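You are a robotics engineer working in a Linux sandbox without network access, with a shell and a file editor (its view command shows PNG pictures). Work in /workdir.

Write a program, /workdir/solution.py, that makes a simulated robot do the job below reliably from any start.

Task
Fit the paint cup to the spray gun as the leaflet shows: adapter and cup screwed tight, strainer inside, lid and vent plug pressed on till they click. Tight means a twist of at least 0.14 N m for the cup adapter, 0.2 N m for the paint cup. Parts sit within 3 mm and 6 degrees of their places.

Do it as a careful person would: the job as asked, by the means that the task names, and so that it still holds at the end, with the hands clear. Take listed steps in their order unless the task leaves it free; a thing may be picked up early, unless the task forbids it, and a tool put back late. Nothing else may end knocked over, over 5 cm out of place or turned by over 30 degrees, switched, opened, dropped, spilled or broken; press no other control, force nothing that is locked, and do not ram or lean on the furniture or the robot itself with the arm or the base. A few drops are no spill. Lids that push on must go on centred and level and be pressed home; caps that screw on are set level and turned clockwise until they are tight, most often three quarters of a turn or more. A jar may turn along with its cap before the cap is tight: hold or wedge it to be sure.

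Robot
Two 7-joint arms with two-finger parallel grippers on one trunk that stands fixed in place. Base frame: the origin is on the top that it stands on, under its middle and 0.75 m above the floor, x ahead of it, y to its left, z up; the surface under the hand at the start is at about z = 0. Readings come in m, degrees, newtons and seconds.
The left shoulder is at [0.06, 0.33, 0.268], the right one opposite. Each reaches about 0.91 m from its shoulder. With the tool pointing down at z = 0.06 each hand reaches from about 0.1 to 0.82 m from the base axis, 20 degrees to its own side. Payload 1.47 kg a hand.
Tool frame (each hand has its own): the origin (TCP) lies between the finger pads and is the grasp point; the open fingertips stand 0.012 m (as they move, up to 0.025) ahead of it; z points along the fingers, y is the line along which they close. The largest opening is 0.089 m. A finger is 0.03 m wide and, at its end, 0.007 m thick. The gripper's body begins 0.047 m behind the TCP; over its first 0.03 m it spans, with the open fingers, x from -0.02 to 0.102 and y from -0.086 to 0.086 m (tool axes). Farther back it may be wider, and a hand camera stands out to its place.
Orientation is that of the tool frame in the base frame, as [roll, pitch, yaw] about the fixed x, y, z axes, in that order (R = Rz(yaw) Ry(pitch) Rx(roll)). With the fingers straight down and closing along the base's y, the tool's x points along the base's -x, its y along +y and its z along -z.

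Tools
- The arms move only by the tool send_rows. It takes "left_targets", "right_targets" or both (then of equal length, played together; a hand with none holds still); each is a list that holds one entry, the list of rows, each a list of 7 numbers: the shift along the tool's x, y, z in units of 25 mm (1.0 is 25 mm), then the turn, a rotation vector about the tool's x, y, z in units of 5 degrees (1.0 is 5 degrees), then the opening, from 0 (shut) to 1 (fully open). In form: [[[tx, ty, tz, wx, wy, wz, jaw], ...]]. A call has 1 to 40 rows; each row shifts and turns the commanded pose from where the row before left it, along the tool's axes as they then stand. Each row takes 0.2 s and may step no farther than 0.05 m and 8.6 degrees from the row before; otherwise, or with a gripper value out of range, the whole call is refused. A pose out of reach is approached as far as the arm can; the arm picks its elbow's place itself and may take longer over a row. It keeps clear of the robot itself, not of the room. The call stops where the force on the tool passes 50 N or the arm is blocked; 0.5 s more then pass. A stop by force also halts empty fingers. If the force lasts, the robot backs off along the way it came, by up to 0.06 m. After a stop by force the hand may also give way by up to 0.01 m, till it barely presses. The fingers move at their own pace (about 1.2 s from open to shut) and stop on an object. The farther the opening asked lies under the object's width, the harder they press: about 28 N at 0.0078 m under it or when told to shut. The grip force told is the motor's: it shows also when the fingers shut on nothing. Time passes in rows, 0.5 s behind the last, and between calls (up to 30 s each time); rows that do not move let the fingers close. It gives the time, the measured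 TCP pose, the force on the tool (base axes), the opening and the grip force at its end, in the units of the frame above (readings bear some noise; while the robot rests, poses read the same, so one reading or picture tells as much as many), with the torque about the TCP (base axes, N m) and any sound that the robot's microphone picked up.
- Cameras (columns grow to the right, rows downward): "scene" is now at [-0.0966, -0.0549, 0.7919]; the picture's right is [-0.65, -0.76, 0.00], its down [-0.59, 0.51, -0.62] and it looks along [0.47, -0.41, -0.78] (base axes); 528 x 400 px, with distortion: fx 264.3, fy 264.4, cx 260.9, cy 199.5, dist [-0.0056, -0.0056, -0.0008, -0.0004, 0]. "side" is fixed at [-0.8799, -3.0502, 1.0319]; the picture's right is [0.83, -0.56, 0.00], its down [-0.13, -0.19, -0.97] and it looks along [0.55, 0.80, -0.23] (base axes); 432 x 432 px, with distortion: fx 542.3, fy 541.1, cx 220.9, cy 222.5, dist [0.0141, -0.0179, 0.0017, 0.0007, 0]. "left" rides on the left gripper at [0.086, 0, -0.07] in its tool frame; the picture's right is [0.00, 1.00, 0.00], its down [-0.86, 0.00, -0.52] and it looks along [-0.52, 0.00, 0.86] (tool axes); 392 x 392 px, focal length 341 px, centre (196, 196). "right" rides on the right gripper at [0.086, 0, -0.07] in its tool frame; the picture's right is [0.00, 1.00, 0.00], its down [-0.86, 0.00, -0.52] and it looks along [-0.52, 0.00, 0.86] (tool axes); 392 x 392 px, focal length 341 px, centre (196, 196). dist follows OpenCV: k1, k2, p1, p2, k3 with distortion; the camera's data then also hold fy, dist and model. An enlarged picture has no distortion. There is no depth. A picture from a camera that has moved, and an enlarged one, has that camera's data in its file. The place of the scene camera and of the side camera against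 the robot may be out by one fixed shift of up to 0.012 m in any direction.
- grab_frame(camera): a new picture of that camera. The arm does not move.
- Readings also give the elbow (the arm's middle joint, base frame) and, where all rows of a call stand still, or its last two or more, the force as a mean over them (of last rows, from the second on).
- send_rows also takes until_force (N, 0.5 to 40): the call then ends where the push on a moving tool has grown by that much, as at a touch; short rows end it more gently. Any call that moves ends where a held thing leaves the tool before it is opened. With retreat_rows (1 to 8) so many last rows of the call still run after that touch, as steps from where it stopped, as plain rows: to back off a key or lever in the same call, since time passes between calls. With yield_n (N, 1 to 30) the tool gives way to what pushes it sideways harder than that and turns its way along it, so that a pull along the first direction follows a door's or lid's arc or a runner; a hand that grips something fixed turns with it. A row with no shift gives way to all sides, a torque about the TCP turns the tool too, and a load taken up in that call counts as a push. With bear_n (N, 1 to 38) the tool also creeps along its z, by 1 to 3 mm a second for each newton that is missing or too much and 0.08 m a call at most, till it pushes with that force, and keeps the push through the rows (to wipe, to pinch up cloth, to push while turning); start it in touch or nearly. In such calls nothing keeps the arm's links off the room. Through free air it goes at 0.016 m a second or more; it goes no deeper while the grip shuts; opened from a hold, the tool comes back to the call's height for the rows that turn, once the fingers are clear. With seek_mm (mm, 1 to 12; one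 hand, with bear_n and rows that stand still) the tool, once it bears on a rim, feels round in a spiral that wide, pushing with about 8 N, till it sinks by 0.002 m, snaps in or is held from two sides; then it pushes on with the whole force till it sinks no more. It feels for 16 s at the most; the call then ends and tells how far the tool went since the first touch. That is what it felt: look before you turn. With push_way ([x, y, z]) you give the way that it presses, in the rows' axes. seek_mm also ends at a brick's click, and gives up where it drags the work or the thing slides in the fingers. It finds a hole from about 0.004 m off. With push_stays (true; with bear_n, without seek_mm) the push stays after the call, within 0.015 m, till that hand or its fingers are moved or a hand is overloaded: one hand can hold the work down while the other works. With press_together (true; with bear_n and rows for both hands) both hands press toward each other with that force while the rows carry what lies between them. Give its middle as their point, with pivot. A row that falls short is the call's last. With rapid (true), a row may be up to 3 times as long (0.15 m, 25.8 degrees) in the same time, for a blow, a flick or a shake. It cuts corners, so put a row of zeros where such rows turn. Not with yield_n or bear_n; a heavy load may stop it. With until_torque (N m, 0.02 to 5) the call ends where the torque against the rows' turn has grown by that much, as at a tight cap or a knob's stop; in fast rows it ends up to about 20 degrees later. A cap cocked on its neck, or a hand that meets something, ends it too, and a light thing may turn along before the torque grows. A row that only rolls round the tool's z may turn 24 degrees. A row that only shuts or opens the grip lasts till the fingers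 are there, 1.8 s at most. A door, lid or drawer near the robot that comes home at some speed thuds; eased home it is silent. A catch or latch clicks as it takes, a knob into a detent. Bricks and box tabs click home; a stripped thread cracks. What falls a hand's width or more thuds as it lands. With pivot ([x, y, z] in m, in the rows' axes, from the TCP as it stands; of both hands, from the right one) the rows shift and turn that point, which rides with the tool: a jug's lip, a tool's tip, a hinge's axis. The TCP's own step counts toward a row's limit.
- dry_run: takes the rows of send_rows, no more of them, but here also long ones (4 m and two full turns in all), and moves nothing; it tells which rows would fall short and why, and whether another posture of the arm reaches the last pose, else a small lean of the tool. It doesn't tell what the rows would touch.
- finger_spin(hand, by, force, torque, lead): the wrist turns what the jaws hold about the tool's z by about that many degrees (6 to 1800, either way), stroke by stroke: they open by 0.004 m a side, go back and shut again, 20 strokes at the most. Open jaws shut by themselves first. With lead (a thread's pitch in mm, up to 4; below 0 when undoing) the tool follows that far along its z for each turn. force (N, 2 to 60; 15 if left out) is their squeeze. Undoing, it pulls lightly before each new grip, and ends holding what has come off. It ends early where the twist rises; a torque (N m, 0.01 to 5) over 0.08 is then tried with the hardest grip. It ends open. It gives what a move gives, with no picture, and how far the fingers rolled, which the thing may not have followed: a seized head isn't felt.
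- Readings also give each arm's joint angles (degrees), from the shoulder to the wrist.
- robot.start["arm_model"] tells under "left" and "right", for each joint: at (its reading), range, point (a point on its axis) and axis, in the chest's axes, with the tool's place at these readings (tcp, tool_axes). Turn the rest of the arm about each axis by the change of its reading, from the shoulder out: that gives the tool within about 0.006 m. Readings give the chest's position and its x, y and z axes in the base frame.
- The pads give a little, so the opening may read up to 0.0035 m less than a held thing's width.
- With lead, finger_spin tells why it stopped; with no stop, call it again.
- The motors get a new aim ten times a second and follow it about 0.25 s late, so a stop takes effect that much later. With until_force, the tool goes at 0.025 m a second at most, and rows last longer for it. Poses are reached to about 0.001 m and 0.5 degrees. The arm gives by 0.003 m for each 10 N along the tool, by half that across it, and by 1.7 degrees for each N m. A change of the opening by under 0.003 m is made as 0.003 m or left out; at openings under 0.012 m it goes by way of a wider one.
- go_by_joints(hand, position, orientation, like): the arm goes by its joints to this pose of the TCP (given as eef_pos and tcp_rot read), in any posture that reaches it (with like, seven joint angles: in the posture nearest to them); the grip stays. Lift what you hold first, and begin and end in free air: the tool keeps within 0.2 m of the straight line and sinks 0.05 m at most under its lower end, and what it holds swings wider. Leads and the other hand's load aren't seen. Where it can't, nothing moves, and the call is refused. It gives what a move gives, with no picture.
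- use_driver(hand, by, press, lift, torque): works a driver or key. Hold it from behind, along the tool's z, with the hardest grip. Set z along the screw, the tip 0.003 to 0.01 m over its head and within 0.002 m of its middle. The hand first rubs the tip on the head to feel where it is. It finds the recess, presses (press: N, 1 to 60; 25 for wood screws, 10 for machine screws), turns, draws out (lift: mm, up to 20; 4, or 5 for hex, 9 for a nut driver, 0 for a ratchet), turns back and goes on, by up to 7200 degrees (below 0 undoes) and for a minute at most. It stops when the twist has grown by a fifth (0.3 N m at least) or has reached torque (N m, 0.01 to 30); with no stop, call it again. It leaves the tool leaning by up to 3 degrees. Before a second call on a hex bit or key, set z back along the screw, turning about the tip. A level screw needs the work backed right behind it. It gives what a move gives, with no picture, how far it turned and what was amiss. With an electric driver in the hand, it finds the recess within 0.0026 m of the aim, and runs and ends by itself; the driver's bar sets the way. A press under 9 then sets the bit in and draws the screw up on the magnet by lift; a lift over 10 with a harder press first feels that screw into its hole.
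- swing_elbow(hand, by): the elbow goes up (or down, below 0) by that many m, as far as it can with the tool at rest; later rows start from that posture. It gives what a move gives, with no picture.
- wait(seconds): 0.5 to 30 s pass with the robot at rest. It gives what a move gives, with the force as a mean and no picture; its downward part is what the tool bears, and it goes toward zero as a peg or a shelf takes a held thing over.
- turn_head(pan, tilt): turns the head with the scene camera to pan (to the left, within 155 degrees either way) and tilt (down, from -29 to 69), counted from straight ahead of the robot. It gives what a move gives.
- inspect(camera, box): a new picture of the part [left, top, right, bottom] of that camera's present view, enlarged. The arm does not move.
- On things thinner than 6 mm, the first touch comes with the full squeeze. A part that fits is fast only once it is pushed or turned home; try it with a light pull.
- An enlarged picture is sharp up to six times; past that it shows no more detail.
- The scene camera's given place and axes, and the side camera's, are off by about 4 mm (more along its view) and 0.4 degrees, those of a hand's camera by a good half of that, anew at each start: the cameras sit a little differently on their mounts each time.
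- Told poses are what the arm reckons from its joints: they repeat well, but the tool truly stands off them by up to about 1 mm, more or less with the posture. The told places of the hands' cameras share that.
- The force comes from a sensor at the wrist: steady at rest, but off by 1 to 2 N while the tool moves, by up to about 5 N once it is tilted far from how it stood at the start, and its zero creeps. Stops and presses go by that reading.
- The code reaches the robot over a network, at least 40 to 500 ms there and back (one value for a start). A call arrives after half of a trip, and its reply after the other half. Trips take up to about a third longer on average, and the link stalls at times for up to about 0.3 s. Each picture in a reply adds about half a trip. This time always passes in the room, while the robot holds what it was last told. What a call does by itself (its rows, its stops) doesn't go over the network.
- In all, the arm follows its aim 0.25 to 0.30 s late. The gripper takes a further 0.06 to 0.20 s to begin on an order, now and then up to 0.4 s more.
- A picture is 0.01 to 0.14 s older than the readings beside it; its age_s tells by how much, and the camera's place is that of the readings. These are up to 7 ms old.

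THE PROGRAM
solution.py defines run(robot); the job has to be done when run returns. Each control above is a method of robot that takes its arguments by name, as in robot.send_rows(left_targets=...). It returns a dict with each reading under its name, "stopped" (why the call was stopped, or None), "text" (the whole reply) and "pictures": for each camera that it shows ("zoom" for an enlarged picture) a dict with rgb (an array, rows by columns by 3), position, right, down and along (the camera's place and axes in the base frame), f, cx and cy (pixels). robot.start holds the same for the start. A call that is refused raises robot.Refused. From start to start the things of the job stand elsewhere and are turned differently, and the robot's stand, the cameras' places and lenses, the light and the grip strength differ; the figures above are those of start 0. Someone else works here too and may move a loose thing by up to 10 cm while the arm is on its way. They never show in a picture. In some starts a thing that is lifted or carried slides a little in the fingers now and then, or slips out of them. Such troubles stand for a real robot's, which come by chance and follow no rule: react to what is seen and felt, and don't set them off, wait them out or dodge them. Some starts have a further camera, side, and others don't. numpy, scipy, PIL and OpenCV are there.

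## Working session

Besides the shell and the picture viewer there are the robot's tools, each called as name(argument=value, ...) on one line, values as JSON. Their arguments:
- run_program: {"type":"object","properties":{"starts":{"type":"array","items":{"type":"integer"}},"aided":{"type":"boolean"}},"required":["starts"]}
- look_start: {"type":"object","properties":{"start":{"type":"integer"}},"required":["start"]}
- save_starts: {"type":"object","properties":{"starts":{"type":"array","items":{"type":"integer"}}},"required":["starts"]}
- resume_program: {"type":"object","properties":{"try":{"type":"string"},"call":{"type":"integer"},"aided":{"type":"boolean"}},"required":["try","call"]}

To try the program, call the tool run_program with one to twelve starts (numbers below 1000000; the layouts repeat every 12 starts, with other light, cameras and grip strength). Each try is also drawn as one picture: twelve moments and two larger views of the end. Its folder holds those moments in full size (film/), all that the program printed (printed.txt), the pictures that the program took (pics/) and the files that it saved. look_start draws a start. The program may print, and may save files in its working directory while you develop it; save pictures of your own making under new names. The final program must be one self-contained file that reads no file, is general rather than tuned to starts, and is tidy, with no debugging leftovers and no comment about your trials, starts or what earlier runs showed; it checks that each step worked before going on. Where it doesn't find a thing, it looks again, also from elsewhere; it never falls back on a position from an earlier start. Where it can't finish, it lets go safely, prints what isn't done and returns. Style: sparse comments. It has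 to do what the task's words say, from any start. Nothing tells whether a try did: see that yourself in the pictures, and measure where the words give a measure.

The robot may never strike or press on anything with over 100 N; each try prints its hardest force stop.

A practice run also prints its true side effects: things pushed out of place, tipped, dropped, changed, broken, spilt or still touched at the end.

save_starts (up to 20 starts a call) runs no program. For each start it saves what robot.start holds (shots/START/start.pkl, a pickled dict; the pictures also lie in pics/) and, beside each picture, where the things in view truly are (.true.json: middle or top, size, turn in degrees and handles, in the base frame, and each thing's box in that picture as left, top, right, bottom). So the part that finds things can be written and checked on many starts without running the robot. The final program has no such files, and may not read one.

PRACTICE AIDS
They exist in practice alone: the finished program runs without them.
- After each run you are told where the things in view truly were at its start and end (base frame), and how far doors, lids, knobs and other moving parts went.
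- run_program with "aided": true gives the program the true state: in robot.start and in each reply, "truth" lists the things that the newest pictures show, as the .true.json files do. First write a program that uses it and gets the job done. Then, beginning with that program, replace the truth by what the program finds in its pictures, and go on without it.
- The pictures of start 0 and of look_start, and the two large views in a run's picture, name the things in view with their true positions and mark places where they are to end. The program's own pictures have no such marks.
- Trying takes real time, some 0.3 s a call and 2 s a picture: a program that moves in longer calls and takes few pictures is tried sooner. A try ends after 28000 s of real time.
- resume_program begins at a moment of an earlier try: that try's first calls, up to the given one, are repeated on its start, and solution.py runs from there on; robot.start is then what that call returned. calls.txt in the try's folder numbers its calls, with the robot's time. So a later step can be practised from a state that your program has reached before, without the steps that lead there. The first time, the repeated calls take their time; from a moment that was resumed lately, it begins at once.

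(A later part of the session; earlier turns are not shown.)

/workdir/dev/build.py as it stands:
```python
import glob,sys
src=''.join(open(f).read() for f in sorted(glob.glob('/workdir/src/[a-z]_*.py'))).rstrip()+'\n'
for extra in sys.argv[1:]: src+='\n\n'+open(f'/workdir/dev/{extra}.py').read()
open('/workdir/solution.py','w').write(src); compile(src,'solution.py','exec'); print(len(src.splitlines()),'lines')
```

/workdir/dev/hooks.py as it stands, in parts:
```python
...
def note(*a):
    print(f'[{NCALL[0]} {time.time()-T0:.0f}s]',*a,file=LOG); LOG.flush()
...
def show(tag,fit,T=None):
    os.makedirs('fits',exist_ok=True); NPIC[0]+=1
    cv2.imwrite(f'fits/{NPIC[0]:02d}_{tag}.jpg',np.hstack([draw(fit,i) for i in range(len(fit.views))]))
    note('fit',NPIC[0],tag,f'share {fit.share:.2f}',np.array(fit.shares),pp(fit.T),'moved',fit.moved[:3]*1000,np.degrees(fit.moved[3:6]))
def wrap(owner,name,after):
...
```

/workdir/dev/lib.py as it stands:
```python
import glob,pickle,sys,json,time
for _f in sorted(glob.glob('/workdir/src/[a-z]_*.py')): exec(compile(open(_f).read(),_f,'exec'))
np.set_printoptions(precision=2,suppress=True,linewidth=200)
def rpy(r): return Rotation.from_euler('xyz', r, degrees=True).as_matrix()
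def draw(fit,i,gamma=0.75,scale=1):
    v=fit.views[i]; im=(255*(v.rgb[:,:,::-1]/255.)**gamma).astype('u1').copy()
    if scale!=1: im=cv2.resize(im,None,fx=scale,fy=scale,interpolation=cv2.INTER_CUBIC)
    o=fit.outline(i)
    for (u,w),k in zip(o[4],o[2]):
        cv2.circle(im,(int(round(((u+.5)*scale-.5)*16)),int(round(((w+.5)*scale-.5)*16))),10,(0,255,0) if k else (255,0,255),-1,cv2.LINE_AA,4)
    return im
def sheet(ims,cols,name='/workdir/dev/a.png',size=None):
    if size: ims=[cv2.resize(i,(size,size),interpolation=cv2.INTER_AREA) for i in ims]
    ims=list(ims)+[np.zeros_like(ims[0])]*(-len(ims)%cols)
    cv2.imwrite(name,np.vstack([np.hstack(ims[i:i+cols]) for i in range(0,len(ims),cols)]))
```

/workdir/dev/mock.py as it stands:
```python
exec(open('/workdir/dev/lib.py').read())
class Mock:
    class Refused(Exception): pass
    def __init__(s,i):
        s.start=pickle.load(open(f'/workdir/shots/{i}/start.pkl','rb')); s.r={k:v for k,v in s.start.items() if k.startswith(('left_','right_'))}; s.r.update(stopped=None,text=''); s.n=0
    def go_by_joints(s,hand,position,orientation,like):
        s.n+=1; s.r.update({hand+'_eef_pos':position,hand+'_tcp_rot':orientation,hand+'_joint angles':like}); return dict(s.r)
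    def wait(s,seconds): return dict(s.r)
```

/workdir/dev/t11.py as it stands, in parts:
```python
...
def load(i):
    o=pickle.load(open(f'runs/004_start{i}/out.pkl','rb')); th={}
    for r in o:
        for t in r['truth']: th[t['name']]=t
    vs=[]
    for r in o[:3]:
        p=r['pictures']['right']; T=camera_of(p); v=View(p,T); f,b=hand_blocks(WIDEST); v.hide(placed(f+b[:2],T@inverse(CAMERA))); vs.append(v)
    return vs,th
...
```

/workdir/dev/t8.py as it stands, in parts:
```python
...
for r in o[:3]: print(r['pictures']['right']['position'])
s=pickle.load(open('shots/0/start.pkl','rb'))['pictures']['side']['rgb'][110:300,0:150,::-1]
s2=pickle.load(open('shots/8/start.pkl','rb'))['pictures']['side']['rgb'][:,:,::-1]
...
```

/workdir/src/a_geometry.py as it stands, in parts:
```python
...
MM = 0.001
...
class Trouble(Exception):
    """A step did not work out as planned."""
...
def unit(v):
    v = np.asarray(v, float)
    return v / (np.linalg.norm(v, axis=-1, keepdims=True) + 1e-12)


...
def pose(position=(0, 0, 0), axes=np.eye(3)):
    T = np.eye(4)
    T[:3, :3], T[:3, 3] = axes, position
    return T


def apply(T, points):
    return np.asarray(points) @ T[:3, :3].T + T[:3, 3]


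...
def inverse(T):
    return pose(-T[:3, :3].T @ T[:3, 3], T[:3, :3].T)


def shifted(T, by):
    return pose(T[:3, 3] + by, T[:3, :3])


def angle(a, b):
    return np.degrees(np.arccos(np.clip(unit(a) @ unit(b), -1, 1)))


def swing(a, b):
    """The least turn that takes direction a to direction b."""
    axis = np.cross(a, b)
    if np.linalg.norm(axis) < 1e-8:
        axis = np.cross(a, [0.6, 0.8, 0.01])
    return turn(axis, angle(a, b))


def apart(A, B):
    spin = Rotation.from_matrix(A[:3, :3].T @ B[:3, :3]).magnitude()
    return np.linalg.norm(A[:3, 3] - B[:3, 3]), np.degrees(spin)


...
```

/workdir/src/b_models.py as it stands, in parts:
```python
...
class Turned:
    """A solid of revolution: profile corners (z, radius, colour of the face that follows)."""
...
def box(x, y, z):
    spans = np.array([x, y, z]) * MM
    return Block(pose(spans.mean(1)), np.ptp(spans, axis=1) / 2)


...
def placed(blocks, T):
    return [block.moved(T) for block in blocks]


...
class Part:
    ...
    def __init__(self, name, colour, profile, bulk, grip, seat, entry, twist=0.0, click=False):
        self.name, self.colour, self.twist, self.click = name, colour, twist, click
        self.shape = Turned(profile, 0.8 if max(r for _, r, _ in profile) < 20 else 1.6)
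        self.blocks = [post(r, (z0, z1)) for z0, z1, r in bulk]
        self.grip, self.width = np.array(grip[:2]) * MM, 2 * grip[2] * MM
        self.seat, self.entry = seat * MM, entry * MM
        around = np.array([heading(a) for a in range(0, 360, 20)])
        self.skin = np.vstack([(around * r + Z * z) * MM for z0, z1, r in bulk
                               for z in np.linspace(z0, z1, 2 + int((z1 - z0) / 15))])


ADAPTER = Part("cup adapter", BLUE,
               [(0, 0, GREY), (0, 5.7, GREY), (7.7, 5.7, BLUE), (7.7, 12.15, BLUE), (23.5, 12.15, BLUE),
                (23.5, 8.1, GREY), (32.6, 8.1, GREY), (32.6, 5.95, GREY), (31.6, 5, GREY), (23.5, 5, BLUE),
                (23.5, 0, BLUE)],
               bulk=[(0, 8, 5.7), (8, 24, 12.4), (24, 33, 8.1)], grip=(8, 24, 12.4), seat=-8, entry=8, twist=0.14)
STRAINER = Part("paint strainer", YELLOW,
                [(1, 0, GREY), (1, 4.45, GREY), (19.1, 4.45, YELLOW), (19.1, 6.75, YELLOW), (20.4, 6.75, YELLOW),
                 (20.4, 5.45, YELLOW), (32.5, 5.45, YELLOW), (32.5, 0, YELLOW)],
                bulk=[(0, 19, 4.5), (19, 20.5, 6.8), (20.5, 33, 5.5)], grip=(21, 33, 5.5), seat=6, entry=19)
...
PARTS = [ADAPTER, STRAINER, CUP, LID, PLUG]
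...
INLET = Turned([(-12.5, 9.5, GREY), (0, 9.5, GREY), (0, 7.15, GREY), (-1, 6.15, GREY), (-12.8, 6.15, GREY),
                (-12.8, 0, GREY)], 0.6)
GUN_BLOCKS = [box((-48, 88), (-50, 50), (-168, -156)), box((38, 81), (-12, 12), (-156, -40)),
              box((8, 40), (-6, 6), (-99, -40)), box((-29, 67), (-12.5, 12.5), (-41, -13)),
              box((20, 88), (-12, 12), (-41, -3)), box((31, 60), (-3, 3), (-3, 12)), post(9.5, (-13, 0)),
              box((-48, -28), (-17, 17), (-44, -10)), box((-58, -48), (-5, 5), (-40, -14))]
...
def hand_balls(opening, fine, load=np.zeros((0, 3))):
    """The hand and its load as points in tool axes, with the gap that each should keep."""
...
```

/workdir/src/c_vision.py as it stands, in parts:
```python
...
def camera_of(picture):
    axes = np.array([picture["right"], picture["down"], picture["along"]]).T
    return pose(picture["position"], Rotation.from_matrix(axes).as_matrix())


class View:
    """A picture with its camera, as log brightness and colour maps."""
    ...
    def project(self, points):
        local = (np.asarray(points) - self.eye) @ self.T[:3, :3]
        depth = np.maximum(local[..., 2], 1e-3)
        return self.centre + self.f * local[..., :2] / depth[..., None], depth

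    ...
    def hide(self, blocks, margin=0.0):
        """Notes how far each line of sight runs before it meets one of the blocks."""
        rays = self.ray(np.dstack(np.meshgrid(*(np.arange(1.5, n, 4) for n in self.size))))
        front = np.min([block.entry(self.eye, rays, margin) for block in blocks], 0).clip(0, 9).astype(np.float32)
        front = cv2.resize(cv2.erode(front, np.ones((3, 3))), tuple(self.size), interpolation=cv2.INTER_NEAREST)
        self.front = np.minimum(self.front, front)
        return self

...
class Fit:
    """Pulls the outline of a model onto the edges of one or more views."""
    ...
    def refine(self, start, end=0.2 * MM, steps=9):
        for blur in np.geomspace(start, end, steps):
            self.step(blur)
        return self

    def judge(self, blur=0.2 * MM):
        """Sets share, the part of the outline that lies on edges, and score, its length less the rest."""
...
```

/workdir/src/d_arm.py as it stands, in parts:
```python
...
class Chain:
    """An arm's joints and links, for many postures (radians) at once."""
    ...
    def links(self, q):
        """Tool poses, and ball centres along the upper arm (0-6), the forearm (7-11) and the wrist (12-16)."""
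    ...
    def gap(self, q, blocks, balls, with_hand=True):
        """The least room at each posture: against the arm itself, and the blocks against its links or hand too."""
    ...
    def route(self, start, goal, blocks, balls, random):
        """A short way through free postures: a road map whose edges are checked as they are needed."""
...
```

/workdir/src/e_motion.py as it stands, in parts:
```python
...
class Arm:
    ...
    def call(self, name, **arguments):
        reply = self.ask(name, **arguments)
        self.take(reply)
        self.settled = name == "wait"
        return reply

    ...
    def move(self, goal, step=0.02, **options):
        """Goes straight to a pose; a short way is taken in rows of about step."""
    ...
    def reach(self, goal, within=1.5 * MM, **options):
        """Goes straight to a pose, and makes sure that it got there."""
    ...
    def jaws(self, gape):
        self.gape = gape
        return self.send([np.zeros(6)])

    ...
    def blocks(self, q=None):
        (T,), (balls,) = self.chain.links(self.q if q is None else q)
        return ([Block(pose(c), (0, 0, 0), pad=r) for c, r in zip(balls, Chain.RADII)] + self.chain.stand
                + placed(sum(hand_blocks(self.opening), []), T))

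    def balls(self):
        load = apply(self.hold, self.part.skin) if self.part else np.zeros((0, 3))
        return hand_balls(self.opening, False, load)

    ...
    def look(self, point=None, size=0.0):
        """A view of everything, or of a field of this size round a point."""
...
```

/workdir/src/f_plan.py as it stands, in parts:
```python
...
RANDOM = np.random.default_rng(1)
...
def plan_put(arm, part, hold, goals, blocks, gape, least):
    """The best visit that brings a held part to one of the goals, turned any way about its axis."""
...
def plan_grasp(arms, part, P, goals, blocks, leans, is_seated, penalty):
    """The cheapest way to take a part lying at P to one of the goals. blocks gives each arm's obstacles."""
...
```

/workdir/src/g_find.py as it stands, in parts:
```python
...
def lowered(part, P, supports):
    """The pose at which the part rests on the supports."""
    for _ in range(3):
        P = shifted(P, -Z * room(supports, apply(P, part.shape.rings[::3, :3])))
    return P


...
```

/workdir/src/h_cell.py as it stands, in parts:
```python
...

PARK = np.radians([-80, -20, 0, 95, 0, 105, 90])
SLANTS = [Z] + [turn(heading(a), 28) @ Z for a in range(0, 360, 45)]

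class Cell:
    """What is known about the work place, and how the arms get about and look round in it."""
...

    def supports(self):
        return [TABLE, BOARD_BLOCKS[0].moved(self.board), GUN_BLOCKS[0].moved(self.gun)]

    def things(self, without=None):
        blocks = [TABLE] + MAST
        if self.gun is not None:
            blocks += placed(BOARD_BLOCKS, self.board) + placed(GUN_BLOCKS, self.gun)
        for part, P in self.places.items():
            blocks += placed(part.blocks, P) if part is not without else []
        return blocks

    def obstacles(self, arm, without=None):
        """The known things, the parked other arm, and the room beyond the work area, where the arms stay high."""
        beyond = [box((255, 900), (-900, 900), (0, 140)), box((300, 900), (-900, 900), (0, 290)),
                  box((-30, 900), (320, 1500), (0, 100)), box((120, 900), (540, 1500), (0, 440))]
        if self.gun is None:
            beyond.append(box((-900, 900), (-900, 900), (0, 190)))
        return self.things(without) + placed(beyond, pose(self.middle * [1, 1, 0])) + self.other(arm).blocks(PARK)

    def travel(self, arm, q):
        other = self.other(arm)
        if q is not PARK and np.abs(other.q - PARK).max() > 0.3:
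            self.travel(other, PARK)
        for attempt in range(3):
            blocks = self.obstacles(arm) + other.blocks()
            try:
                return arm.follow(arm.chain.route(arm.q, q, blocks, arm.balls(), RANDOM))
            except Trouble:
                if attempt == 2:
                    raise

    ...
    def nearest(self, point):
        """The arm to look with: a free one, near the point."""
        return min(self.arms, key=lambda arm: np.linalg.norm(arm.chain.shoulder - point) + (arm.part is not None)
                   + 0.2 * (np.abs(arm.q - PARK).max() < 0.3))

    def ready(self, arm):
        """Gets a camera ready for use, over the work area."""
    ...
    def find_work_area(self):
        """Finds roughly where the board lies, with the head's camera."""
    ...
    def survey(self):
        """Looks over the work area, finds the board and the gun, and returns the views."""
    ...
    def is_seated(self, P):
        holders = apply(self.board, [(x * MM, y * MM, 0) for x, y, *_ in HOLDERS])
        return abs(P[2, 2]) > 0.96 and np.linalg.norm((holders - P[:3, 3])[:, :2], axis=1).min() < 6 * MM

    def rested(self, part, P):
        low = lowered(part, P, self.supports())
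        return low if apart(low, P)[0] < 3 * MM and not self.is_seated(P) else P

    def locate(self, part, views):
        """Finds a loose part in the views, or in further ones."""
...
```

```bash
cd /workdir; grep -A10 -E '^--- (2|3|4) ' runs/009_start10/full.txt | grep -E '^---|left_(eef|tcp|ft|joint|elbow|torq)|stop' | cut -c1-420; python - <<'E'
import json,glob
for f in glob.glob('/workdir/shots/*/pics/*.true.json'):
    for t in json.load(open(f))['things']:
        if t['name']=='computer monitor': print(f,t); break
E
```

```text
--- 2 go_by_joints {'hand': 'left', 'position': [0.5575093774193524, 0.3570582146723558, 0.531238825328789], 'orientation': [-156.09860293034257, 7.3969404648454935, -76.19296134377966], 'like': [-4.537724167437835, -5.1524645903834925, 7.068712795139937, 80.15927630871495, -12.593993016922022, 83.7358833836434, -76.12135533662193]}
left_eef_pos: [0.5575, 0.3572, 0.5322]
left_tcp_rot: [-156.3, 7.3, -76.2]
left_ft_force: [-0.1, 0.6, -0.3]
left_torque: [-0.06, -0.06, -0.03]
left_joint angles: [1.0, -4.8, 2.0, 79.6, -13.1, 84.3, -75.8]
left_elbow: [0.088, 0.3279, 0.5639]
--- 3 go_by_joints {'hand': 'left', 'position': [0.4688798507715539, 0.5052307215720925, 0.6323359324646687], 'orientation': [-144.05603388775023, -10.315651494990945, -31.075142855351675], 'like': [-18.196657917886508, -14.777408913904045, 3.3983135583318766, 77.99562297130352, -17.050389467039906, 83.90238897618399, -45.59709280033177]}
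left_eef_pos: [0.4772, 0.4799, 0.623]
left_tcp_rot: [-143.4, -7.6, -34.5]
left_ft_force: [-12.6, 5.2, -3.0]
left_torque: [-0.28, -0.61, 0.35]
left_joint angles: [-14.8, -15.3, 4.5, 80.1, -19.4, 83.9, -45.5]
left_elbow: [0.0349, 0.3189, 0.5641]
--- 4 go_by_joints {'hand': 'left', 'position': [0.3739135402809416, 0.6004539656944177, 0.5657141067691106], 'orientation': [-166.09772238828728, -20.794373107115515, 33.214669262106725], 'like': [-36.53333333333333, -16.86666666666667, 3.0000000000000004, 85.06666666666666, -12.933333333333332, 90.93333333333334, -0.3333333333333359]}
left_eef_pos: [0.3744, 0.6001, 0.5656]
left_tcp_rot: [-166.1, -20.7, 33.1]
left_ft_force: [-0.4, 0.2, 0.3]
left_torque: [-0.04, -0.06, -0.02]
left_joint angles: [-33.3, -16.8, 0.8, 84.9, -13.9, 91.2, 0.3]
left_elbow: [0.032, 0.311, 0.5641]
```

View /workdir/runs/009_start10/film.png

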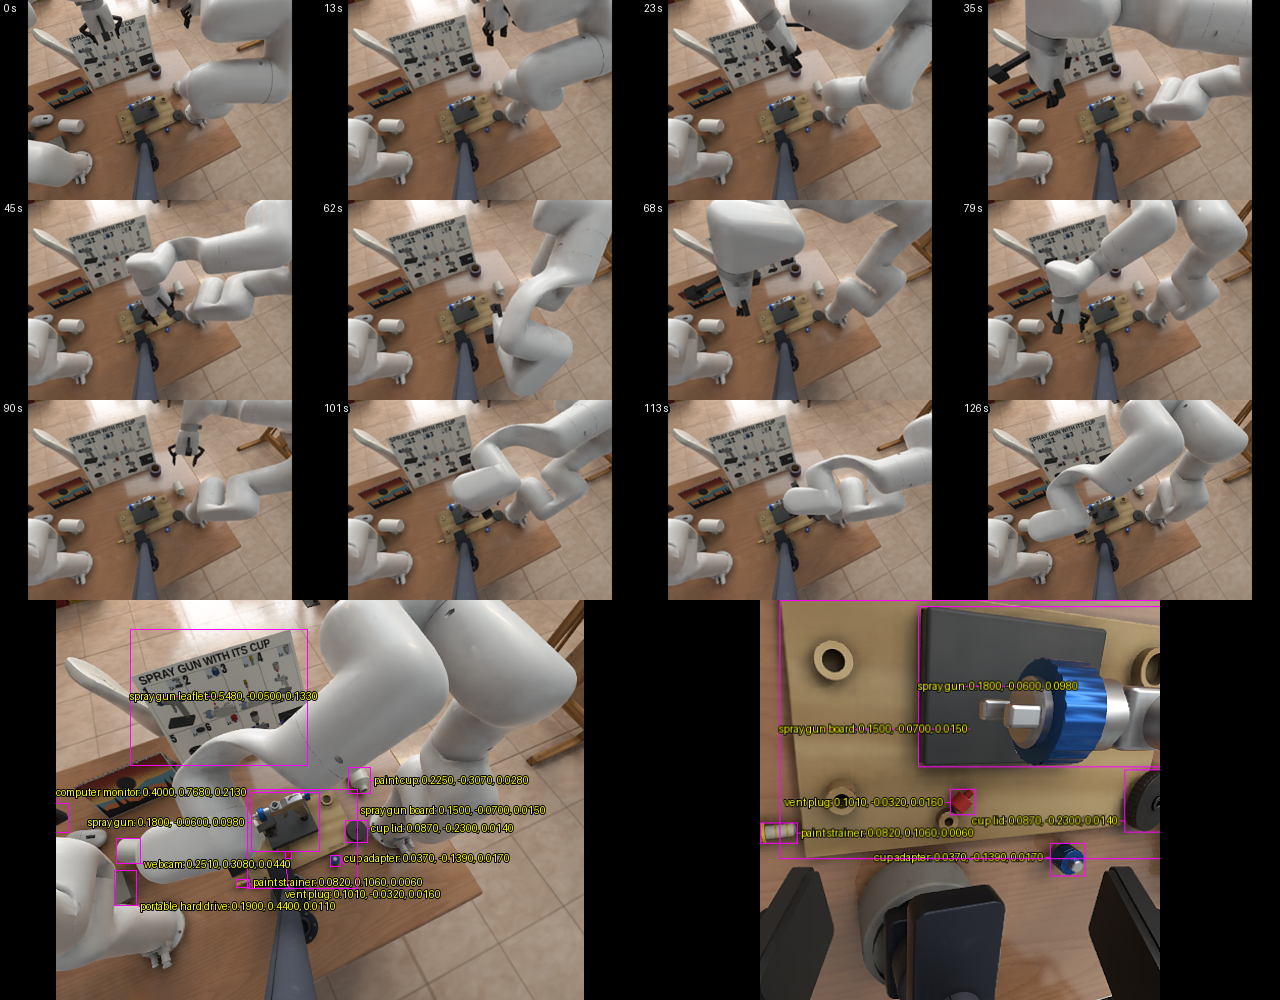

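```bash
cd /workdir; python - <<'E'
exec(open('/workdir/dev/lib.py').read())
d=pickle.load(open('shots/10/start.pkl','rb')); print(list(d['pictures']))
ims=[]
for i,off in ((10,np.zeros(3)),(8,np.array([0.05,0.05,0]))):
    d=pickle.load(open(f'shots/{i}/start.pkl','rb'))
    if 'side' not in d['pictures']: continue
    p=d['pictures']['side']; v=View(p,camera_of(p)); uv=v.project(np.array([0.477,0.48,0.623])+off)[0]; print(uv)
    im=p['rgb'][:,:,::-1].copy(); cv2.circle(im,tuple(int(a) for a in uv),3,(0,0,255),1)
    x,y=int(uv[0]),int(uv[1]); ims.append(cv2.resize(im[max(y-90,0):max(y-90,0)+220,max(x-110,0):max(x-110,0)+220],(660,660),interpolation=cv2.INTER_CUBIC))
sheet(ims,2)
E
grep -A22 -E '^--- 3 ' runs/009_start10/full.txt | cut -c1-200 | tail -12; ls runs/009_start10/film
```

```text
['scene', 'right', 'left', 'side']
[105.76 185.28]
[122.03 178.47]
right_tcp_rot: [179.9, 0.1, -180.0]
right_ft_force: [0.0, -0.2, -0.1]
right_torque: [0.02, 0.0, 0.0]
right_opening: 0.0888
right_grasp_force: 0.0
right_joint angles: [-52.2, -37.2, 25.2, 126.6, 15.1, 87.9, 147.8]
right_elbow: [-0.008, -0.2059, 0.5301]
chest position: [-0.0001, 0.0001, 0.2679]
chest axes: [[1.0, 0.0004, 0.0002], [-0.0004, 1.0, -0.0001], [-0.0002, 0.0001, 1.0]]
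head pan, tilt: [-24.1, 65.9]
stops so far: 1, the hardest at 58 N
stopped (left hand): the force on the tool passed its limit at 58 N (the readings are from after the stop); the commanded pose is now the measured one
00_0s.png
01_13s.png
02_23s.png
03_35s.png
04_45s.png
05_62s.png
06_68s.png
07_79s.png
08_90s.png
09_101s.png
10_113s.png
11_126s.png
```

View /workdir/dev/a.png

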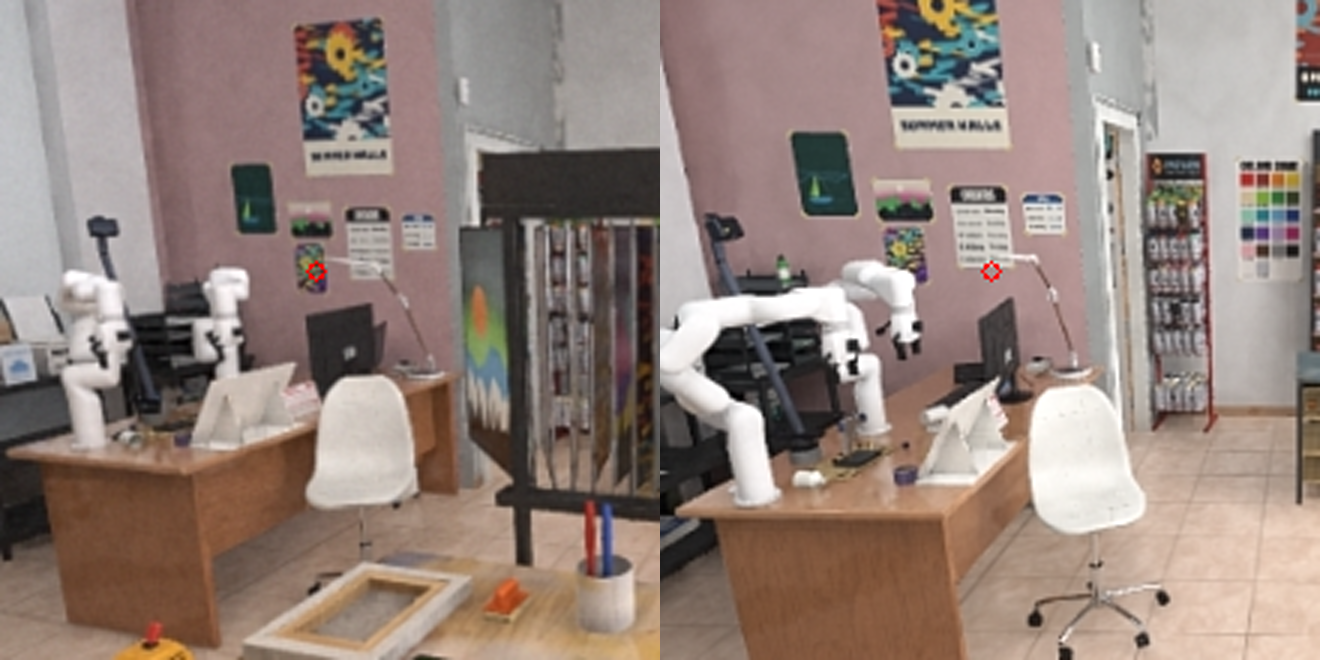

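```bash
cd /workdir; python - <<'E'
exec(open('/workdir/dev/lib.py').read())
def ray(i,px,py,uv,off):
    p=pickle.load(open(f'shots/{i}/start.pkl','rb'))['pictures']['side']; v=View(p,camera_of(p))
    x,y=int(uv[0]),int(uv[1]); q=np.array([max(x-110,0)+px/3-.33,max(y-90,0)+py/3-.33]); return v.eye-off,v.ray(q)
for name,a,b in (('head tip',(332,260),(985-660,257)),('head joint',(383,265),(1034-660,258)),('base',(430,376),(1072-660,374)),('monitor top corner',(372,303),(1012-660,297))):
    (e1,r1),(e2,r2)=ray(10,*a,(105.76,185.28),np.zeros(3)),ray(8,*b,(122.03,178.47),np.array([.05,.05,0]))
    t=np.linalg.lstsq(np.array([r1,-r2]).T,e2-e1,rcond=None)[0]; print(name,e1+t[0]*r1,e2+t[1]*r2,e1,e2)
ims=[]
for i in (8,10):
    d=pickle.load(open(f'shots/{i}/start.pkl','rb')); ims.append(cv2.resize(d['pictures']['scene']['rgb'][:,:,::-1],None,fx=1.3,fy=1.3))
sheet(ims,2)
E
```

```text
head tip [0.35 0.73 0.67] [0.35 0.73 0.66] [ 2.89 -2.38  0.8 ] [ 1.75 -2.49  0.98]
head joint [0.49 0.94 0.64] [0.49 0.94 0.64] [ 2.89 -2.38  0.8 ] [ 1.75 -2.49  0.98]
base [ 0.52  1.25 -0.  ] [ 0.52  1.25 -0.  ] [ 2.89 -2.38  0.8 ] [ 1.75 -2.49  0.98]
monitor top corner [0.32 1.06 0.43] [0.32 1.06 0.43] [ 2.89 -2.38  0.8 ] [ 1.75 -2.49  0.98]
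```

```bash
cd /workdir; cat > solution.py <<'E'
import pickle
def run(robot):
    out=[]
    for pan,tilt in ((50,15),(110,25),(-60,25)):
        robot.turn_head(pan=pan,tilt=tilt); out.append(robot.grab_frame(camera='scene')['pictures']['scene'])
    out.append(robot.inspect(camera='side',box=[60,140,180,260])['pictures']['zoom'])
    pickle.dump(out,open('out.pkl','wb'))
E
```

```text
(no output)
```

run_program(starts=[10])

```text
start 10: the program ran to its end; ended at 7 s after 7 calls; force stops 0; side effects: none; picture: runs/010_start10/film.png
truly, at the start (base frame, m): spray gun middle [0.18, -0.06, 0.098], turned -90.0 degrees; paint strainer middle [0.082, 0.106, 0.006], turned -12.0 degrees; cup adapter middle [0.037, -0.139, 0.017], turned -164.0 degrees; paint cup middle [0.225, -0.307, 0.028], turned -96.0 degrees; cup lid middle [0.087, -0.23, 0.014], turned 149.0 degrees; vent plug middle [0.101, -0.032, 0.016], turned -78.0 degrees; spray gun leaflet middle [0.548, -0.05, 0.133], turned -90.0 degrees; purple tape roll middle [0.411, -0.232, 0.023], turned 90.0 degrees; desk calendar middle [0.465, 0.295, 0.064], turned 94.0 degrees; spray gun board middle [0.15, -0.07, 0.015], turned -90.0 degrees
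truly, at the end (base frame, m): spray gun middle [0.18, -0.06, 0.098], turned -90.0 degrees; paint strainer middle [0.082, 0.106, 0.006], turned -12.0 degrees; paint cup middle [0.225, -0.307, 0.028], turned -96.0 degrees; spray gun leaflet middle [0.548, -0.05, 0.133], turned -90.0 degrees; purple tape roll middle [0.411, -0.232, 0.023], turned 90.0 degrees; desk calendar middle [0.465, 0.295, 0.064], turned 94.0 degrees; spray gun board middle [0.15, -0.07, 0.015], turned -90.0 degrees
```

```bash
cd /workdir; python - <<'E'
exec(open('/workdir/dev/lib.py').read())
o=pickle.load(open('runs/010_start10/out.pkl','rb')); ims=[]
for p in o:
    v=View(p,camera_of(p)); im=p['rgb'][:,:,::-1].copy()
    for X_,c in (([0.51,0.50,0.67],(0,0,255)),([0.35,0.73,0.67],(0,255,0))):
        cv2.circle(im,tuple(int(np.clip(a,-999,999)) for a in v.project(np.array(X_))[0]),5,c,1)
    z=np.zeros((440,528,3),'u1'); z[:im.shape[0],:im.shape[1]]=im; ims.append(z)
sheet(ims,2)
E
```

```text
(no output)
```

View /workdir/dev/a.png

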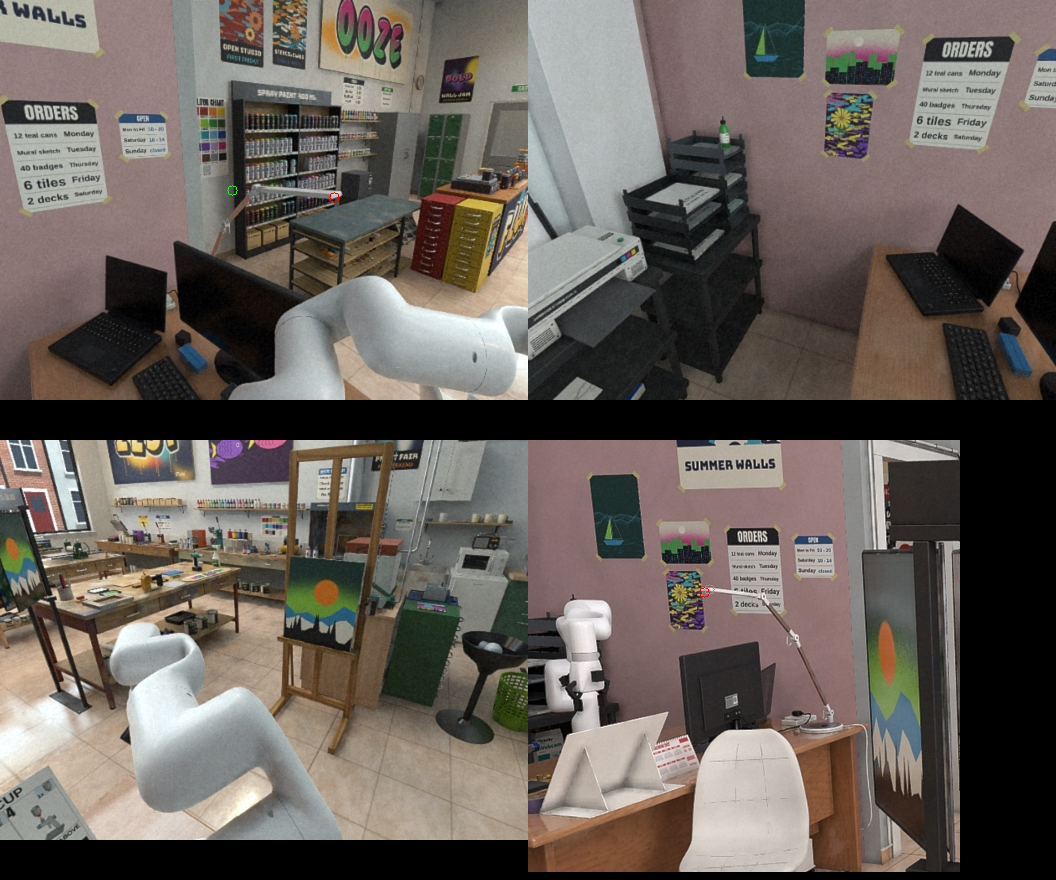

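```bash
cd /workdir
python - <<'E'
exec(open('/workdir/dev/lib.py').read())
d=pickle.load(open('shots/0/start.pkl','rb')); c=Chain(d,'right')
for q in ([0,-40,0,100,0,120,90],[0,-45,0,108,0,117,90],[0,-50,0,115,0,115,90]):
    q=np.radians(q); T,B=c.links(q); print(T[0,:3,3]-c.shoulder*[1,1,0],T[0,:3,2],T[0,:3,0],B[0,6]-c.shoulder*[1,1,0],c.gap(q,[],hand_balls(.089,False)))
s=open('src/h_cell.py').read()
s=s.replace("PARK = np.radians([-80, -20, 0, 95, 0, 105, 90])\n","")
s=s.replace('''    def supports(self):''','''    def park(self, arm):
        """A folded posture, a quarter turn outwards from the work."""
        toward = self.middle - arm.chain.shoulder
        return np.radians([np.degrees(np.arctan2(toward[1], toward[0])) * arm.chain.axes[0, 2] - 90,
                           -40, 0, 100, 0, 120, 90])

    def is_parked(self, arm):
        return np.abs(arm.q - self.park(arm)) @ Chain.LEVERS < 0.3

    def supports(self):''')
s=s.replace("self.other(arm).blocks(PARK)","parked")
s=s.replace('''        if self.gun is None:
            beyond.append''','''        other = self.other(arm)
        parked = other.blocks(other.q if self.is_parked(other) else self.park(other))
        if self.gun is None:
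            beyond.append''')
s=s.replace("box((120, 900), (540, 1500), (0, 440))]","box((120, 900), (540, 1500), (0, 440)),\n                  box((290, 900), (480, 1500), (0, 1200))]")
s=s.replace('''    def travel(self, arm, q):
        other = self.other(arm)
        if q is not PARK and np.abs(other.q - PARK).max() > 0.3:
            self.travel(other, PARK)
''','''    def travel(self, arm, q=None):
        """Takes an arm to a posture once the other is parked, or parks it."""
        other = self.other(arm)
        if q is None:
            q = self.park(arm)
        elif not self.is_parked(other):
            self.travel(other)
''')
s=s.replace("0.2 * (np.abs(arm.q - PARK).max() < 0.3))","0.2 * self.is_parked(arm))")
open('src/h_cell.py','w').write(s)
E
python - <<'E'
exec(open('/workdir/dev/mock.py').read())
for i in range(12):
    R=Mock(i); c=Cell(R); c.find_work_area(); t=time.time(); arm=c.nearest(c.middle); L=c.arms[1]
    way=L.chain.route(L.q,c.park(L),c.obstacles(L)+arm.blocks(),L.balls(),RANDOM)
    print(i,len(way),np.degrees(c.park(L))[0].round(),np.degrees(c.park(arm))[0].round(),L.chain.gap(np.linspace(L.q,c.park(L),9),c.obstacles(L),L.balls())*1000,round(time.time()-t,1))
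E
```

```text
[0.19 0.   0.52] [-0.  0. -1.] [ 0. -1. -0.] [-0.15  0.01  0.53] [0.05]
[0.18 0.   0.49] [-0.  0. -1.] [ 0. -1. -0.] [-0.17  0.01  0.51] [0.05]
[0.16 0.   0.46] [-0.  0. -1.] [ 0. -1. -0.] [-0.19  0.01  0.5 ] [0.05]
0 3 -19.0 -51.0 [23. 23. 23. 23. 23. 23. 23. 23. 23.] 0.1
1 5 -21.0 -60.0 [22.9  22.9  22.9  22.9  22.9  12.33 22.9  22.9  22.9 ] 0.1
2 5 -21.0 -61.0 [23.1  23.1  23.1  23.1  23.1  12.98 23.1  23.1  23.1 ] 0.1
3 4 -21.0 -60.0 [23.   23.   23.   23.   13.78 23.   23.   23.   23.  ] 0.1
4 5 -19.0 -65.0 [22.9  22.9  22.9  22.9  15.37 22.9  22.9  22.9  22.9 ] 0.1
5 2 -17.0 -53.0 [22.9 22.9 22.9 22.9 22.9 22.9 22.9 22.9 22.9] 0.0
6 4 -17.0 -66.0 [23.1  23.1  23.1  23.1  16.94 23.1  23.1  23.1  23.1 ] 0.1
7 4 -15.0 -53.0 [23.1  23.1  23.1  18.2  10.51 -5.47 23.1  23.1  23.1 ] 0.2
8 3 -13.0 -24.0 [23. 23. 23. 23. 23. 23. 23. 23. 23.] 0.1
9 2 -18.0 -56.0 [23.1  23.1  23.1  23.1  23.1  23.08 23.1  23.1  23.1 ] 0.0
10 5 -9.0 -21.0 [  4.65  22.9   22.9   22.9   22.9    7.13 -22.57  22.9   22.9 ] 0.2
11 2 -15.0 -48.0 [23.1 23.1 23.1 23.1 23.1 23.1 23.1 23.1 23.1] 0.0
```

```bash
cd /workdir; python - <<'E'
import cv2,glob,numpy as np
ims=[cv2.imread(f) for f in sorted(glob.glob('runs/009_start10/fits/*.jpg'))]
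ims.append(ims[0]*0)
cv2.imwrite('dev/a.png',np.vstack([np.hstack(ims[i:i+2]) for i in (0,2,4)]))
E
```

```text
(no output)
```

View /workdir/dev/a.png

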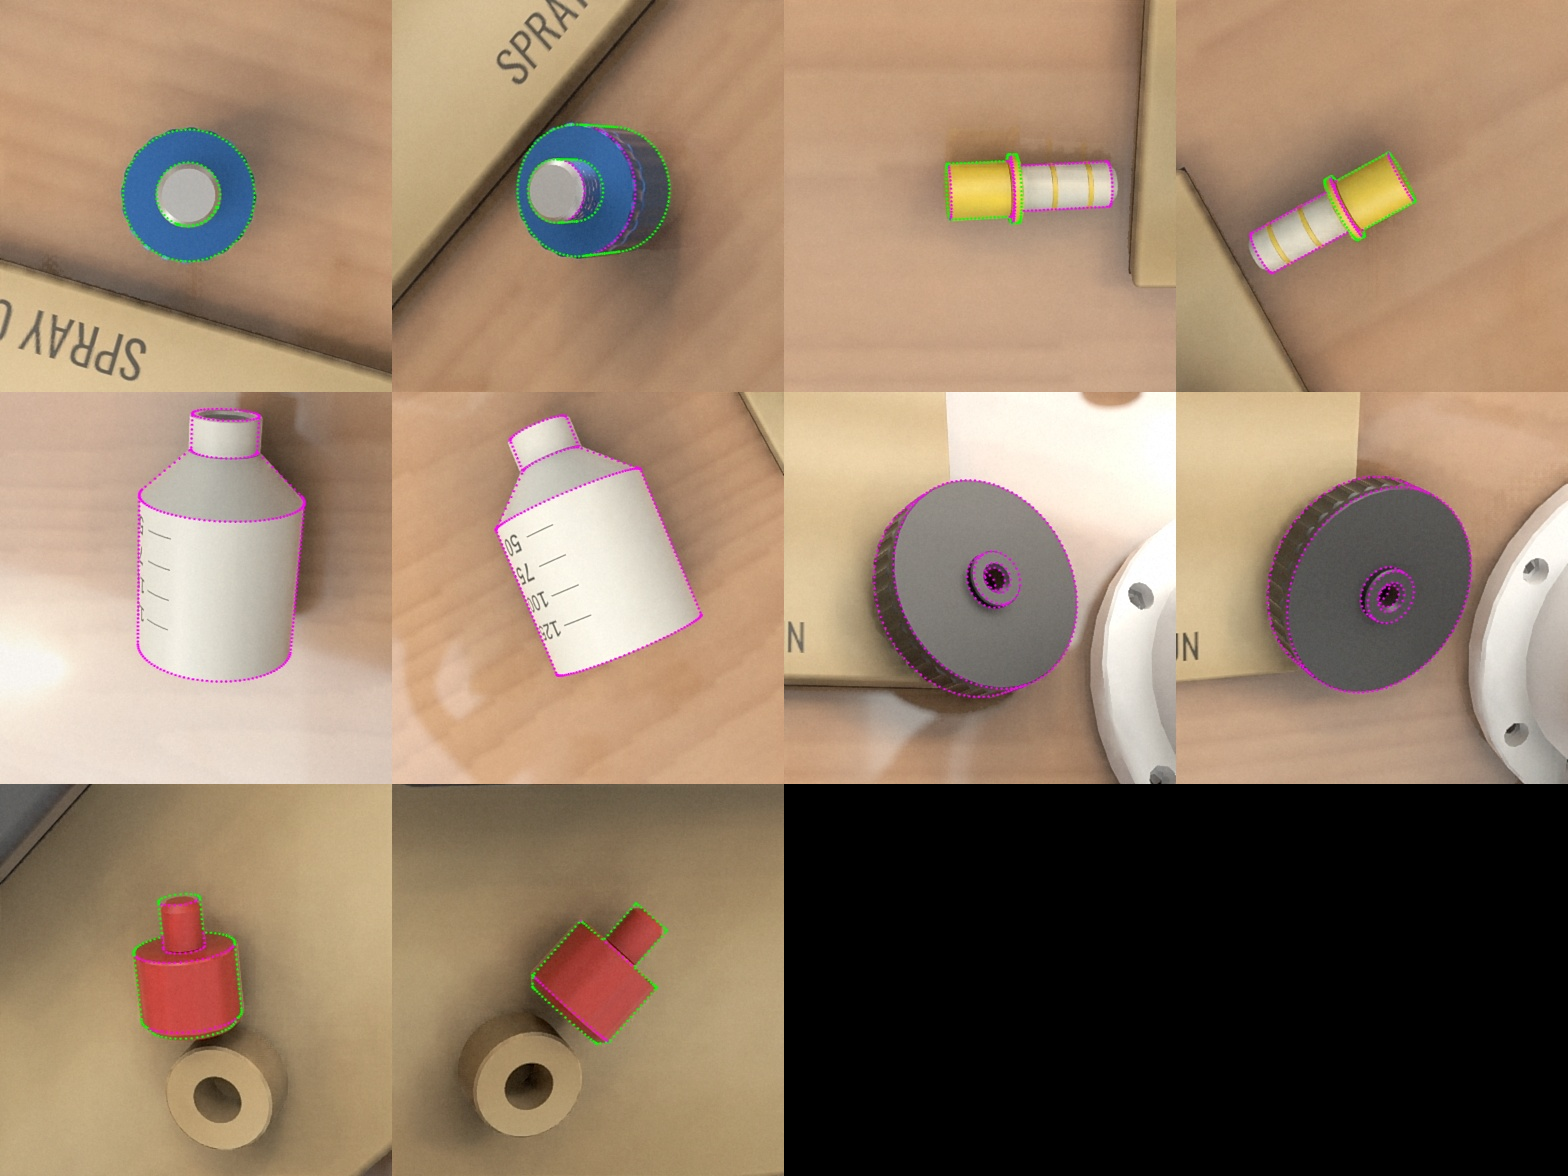

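```bash
cd /workdir; python - <<'E'
s=open('src/h_cell.py').read()
s=s.replace("-40, 0, 100, 0, 120, 90])","-40, 0, 100, 0, 120, np.copysign(90, arm.q[6])])")
s=s.replace('''        low = lowered(part, P, self.supports())
        return low if apart(low, P)[0] < 3 * MM and not self.is_seated(P) else P
''','''        """The seen pose, put right by the knowledge that the part rests on something."""
        if self.is_seated(P):
            return P
        axis, centre = P[:3, 2], pose(apply(P, part.shape.middle))
        for level in (np.sign(axis[2]) * Z, axis * [1, 1, 0]):
            if angle(axis, level) < 3:
                P = centre @ pose(axes=swing(axis, level)) @ inverse(centre) @ P
        low = lowered(part, P, self.supports())
        return low if apart(low, P)[0] < 4.5 * MM else P
''')
open('src/h_cell.py','w').write(s)
s=open('src/b_models.py').read()
s=s.replace("        self.shape = Turned(profile,","        self.profile = profile\n        self.shape = Turned(profile,")
open('src/b_models.py','w').write(s)
E
cat > src/i_job.py <<'E'
# ---------------------------------------------------------------- the job

class Job(Cell):
    """Takes the parts one by one and fits them."""

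    def seat(self, part):
        return self.gun @ pose(part.seat * Z)

    def stack(self):
        """What the next part goes onto, as one shape in the gun's frame, and the height of its top."""
        shown = self.fitted[-2:] if self.fitted[-1:] == [STRAINER] else self.fitted[-1:]
        if not shown:
            return INLET
        return Turned([(z + part.seat / MM, r, key) for part in shown for z, r, key in part.profile],
                      shown[0].shape.spacing / MM)

    def sight_stack(self, arm):
        """Looks where the top of the gun's stack truly stands, and moves the gun's frame there."""
        shape = self.stack()
        blocks = placed(GUN_BLOCKS[:6], self.gun)
        if arm.part:
            blocks += placed(arm.part.blocks, arm.T @ arm.hold)
        view = arm.look(apply(self.gun, (shape.height - 0.008) * Z), 2.2 * shape.radius + 0.02).hide(blocks)
        fit = Fit(shape, [view], self.gun, [4 * MM, 4 * MM, 0.7 * MM, 0.4, 0.4, 0.01]).refine(2.5 * MM).judge()
        self.report("stack", fit)
        if fit.share < 0.35:
            raise Trouble("the gun is not where it was")
        self.gun = pose(apply(fit.T, shape.height * Z) - shape.height * self.gun[:3, 2], self.gun[:3, :3])
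        self.places.update({part: self.seat(part) for part in self.fitted})

    def sight_load(self, arm):
        """Looks how the part sits between the fingers."""
        part, P = arm.part, arm.T @ arm.hold
        view = arm.look(apply(P, part.shape.middle), 1.15 * max(part.shape.height, part.width) + 0.012)
        fit = Fit(part.shape, [view], arm.T @ arm.hold, [2 * MM, 0.3 * MM, 2 * MM, 0.4, 4, 0.4], arm.T[:3, :3])
        fit.refine(2 * MM).judge()
        self.report("load", fit)
        if fit.share < 0.35:
            raise Trouble(f"the {part.name} is not in the hand as it should be")
        arm.hold = inverse(arm.T) @ fit.T

    def report(self, tag, fit):
        pass

    def fetch(self, part, goals, leans):
        P = self.places[part]
        grasp = plan_grasp(self.arms, part, P, goals, {arm: self.obstacles(arm, part) for arm in self.arms}, leans,
                           self.is_seated(P), lambda arm, lean, spin: 0.4 * self.is_parked(arm))
        if not grasp:
            raise Trouble(f"the {part.name} cannot be taken where it lies")
        arm, T, far = grasp.pick.arm, grasp.pick.T, grasp.pick.far
        way = unit(far[:3, 3] - T[:3, 3])
        self.ready(arm)
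        arm.jaws(grasp.gape)
        self.travel(arm, grasp.pick.q)
        arm.reach(shifted(T, 0.04 * way), until_force=10)
        view = arm.look(apply(P, part.shape.middle), 1.15 * max(part.shape.height, part.width) + 0.02)
        fit = Fit(part.shape, [view.hide(self.things(part))], P, [3 * MM, 3 * MM, MM, 2, 2, 5]).refine(2.5 * MM).judge()
        self.report("hover", fit)
        T = fit.T @ inverse(P) @ T
        arm.reach(shifted(T, 0.015 * way), within=0.5 * MM)
        arm.reach(T, step=0.004, until_force=6)
        hold = inverse(arm.T) @ fit.T
        arm.jaws(0)
        if abs(arm.opening - part.width) > 4 * MM:
            raise Trouble(f"the fingers did not close on the {part.name}")
        del self.places[part]
        arm.part, arm.hold = part, shifted(hold, -Y * apply(hold, part.grip.mean() * Z)[1])
        arm.reach(shifted(T, 0.03 * way), step=0.008)
        arm.reach(far)
        self.sight_load(arm)
        return arm

    def bring(self, arm):
        """Carries the held part to just above its place; returns the tool's pose with the part in it."""
        part = arm.part
        put = plan_put(arm, part, arm.hold, [self.seat(part)], self.obstacles(arm), part.width + 0.01,
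                       part.entry + 0.045)
        if not put:
            raise Trouble(f"the {part.name} cannot be brought to its place as it is held")
        self.travel(arm, put.q)
        arm.reach(shifted(put.T, (part.entry + (0.045 if part.width > 0.04 else 0.025)) * Z))
        self.sight_load(arm)
        self.sight_stack(arm)
        P, seat = arm.T @ arm.hold, self.seat(part)
        return pose(seat[:3, 3], swing(P[:3, 2], seat[:3, 2]) @ P[:3, :3]) @ inverse(arm.hold)


E
cat >> dev/hooks.py <<'E'
Job.report=lambda s,tag,fit: show(tag,fit)
wrap(G,'plan_put',lambda r,a,t:t>1.5 and note('put',r and round(r.cost,2),f'{t:.1f}s'))
def state(a,tag=''): note(tag,'T',a.T[:3,3]*1000,'F',a.force,'M',a.torque,'open',round(a.opening*1000,1))
def tail(r): note('   text:',' | '.join(l for l in r['text'].split('\n') if not l.startswith(('left_','right_','chest','head pan','left joints','right joints'))))
def save(job,name='state.pkl'):
    pickle.dump(dict(middle=job.middle,board=job.board,gun=job.gun,places={p.name:P for p,P in job.places.items()},fitted=[p.name for p in job.fitted],arms={a.side:(a.mount,a.white,a.calibrated,a.gape,a.part and a.part.name,a.hold) for a in job.arms}),open(name,'wb')); note('saved',name)
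def restore(robot,name):
    d=pickle.load(open(name,'rb')); job=Job(robot); N={p.name:p for p in PARTS}; N[None]=None
    job.middle,job.board,job.gun=d['middle'],d['board'],d['gun']; job.places={N[k]:v for k,v in d['places'].items()}; job.fitted=[N[k] for k in d['fitted']]
    for a in job.arms:
        a.mount,a.white,a.calibrated,a.gape,p,a.hold=d['arms'][a.side]; a.part=N[p]; a.settled=False
    return job
def truth(*names): note('truth',[(n,TRUTH[n]['centre'],TRUTH[n]['yaw'],TRUTH[n]['tilt']) for n in names if n in TRUTH])
E
cat > dev/x2.py <<'E'
def run(robot):
    job=Job(robot); job.find_work_area(); views=job.survey()
    for part in PARTS: job.locate(part,views)
    save(job,'s0.pkl')
    arm=job.fetch(ADAPTER,[job.seat(ADAPTER)],{0:0})
    state(arm,'lifted')
    T=job.bring(arm)
    arm.reach(shifted(T,0.012*Z),within=0.5*MM); state(arm,'above'); note('goal',T[:3,3]*1000)
    save(job,'s1.pkl')
    for k in range(4):
        r=arm.move(shifted(T,-0.003*Z),step=0.002,until_force=4); state(arm,'down'); tail(r)
        r=arm.call('wait',seconds=0.5); state(arm,'wait')
        if k==1: break
    arm.look(); truth('cup adapter','spray gun')
    save(job,'s2.pkl')
E
python dev/build.py x2 hooks
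```

```text
1395 lines
```

run_program(starts=[6], aided=true)

```text
start 6: the program ran to its end; ended at 126 s after 99 calls; force stops 0; side effects: gun adapter is still touched; picture: runs/011_start6/film.png
truly, at the start (base frame, m): spray gun middle [0.326, -0.292, 0.098], turned 150.0 degrees; paint strainer middle [0.249, -0.163, 0.025], turned -134.0 degrees; cup adapter middle [0.3, -0.183, 0.027], turned -86.0 degrees; paint cup middle [0.34, -0.574, 0.028], turned 95.0 degrees; cup lid middle [0.183, -0.409, 0.016], turned -149.0 degrees; vent plug middle [0.194, -0.268, 0.02], turned -86.0 degrees; webcam middle [0.351, 0.108, 0.044], turned 90.0 degrees; desk calendar middle [0.565, 0.095, 0.064], turned 94.0 degrees
truly, at the end (base frame, m): spray gun middle [0.326, -0.292, 0.098], turned 150.0 degrees; paint strainer middle [0.249, -0.163, 0.025], turned -134.0 degrees; cup adapter middle [0.339, -0.299, 0.189], turned -162.0 degrees; paint cup middle [0.34, -0.574, 0.028], turned 95.0 degrees; cup lid middle [0.183, -0.409, 0.016], turned -149.0 degrees; vent plug middle [0.194, -0.268, 0.02], turned -86.0 degrees; spray gun board middle [0.263, -0.313, 0.015], turned -86.0 degrees; purple tape roll middle [0.511, -0.432, 0.023], turned 90.0 degrees; spray gun leaflet middle [0.648, -0.25, 0.133], turned -90.0 degrees; computer monitor middle [0.499, 0.569, 0.213], turned -80.0 degrees; webcam middle [0.351, 0.108, 0.044], turned 90.0 degrees
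```

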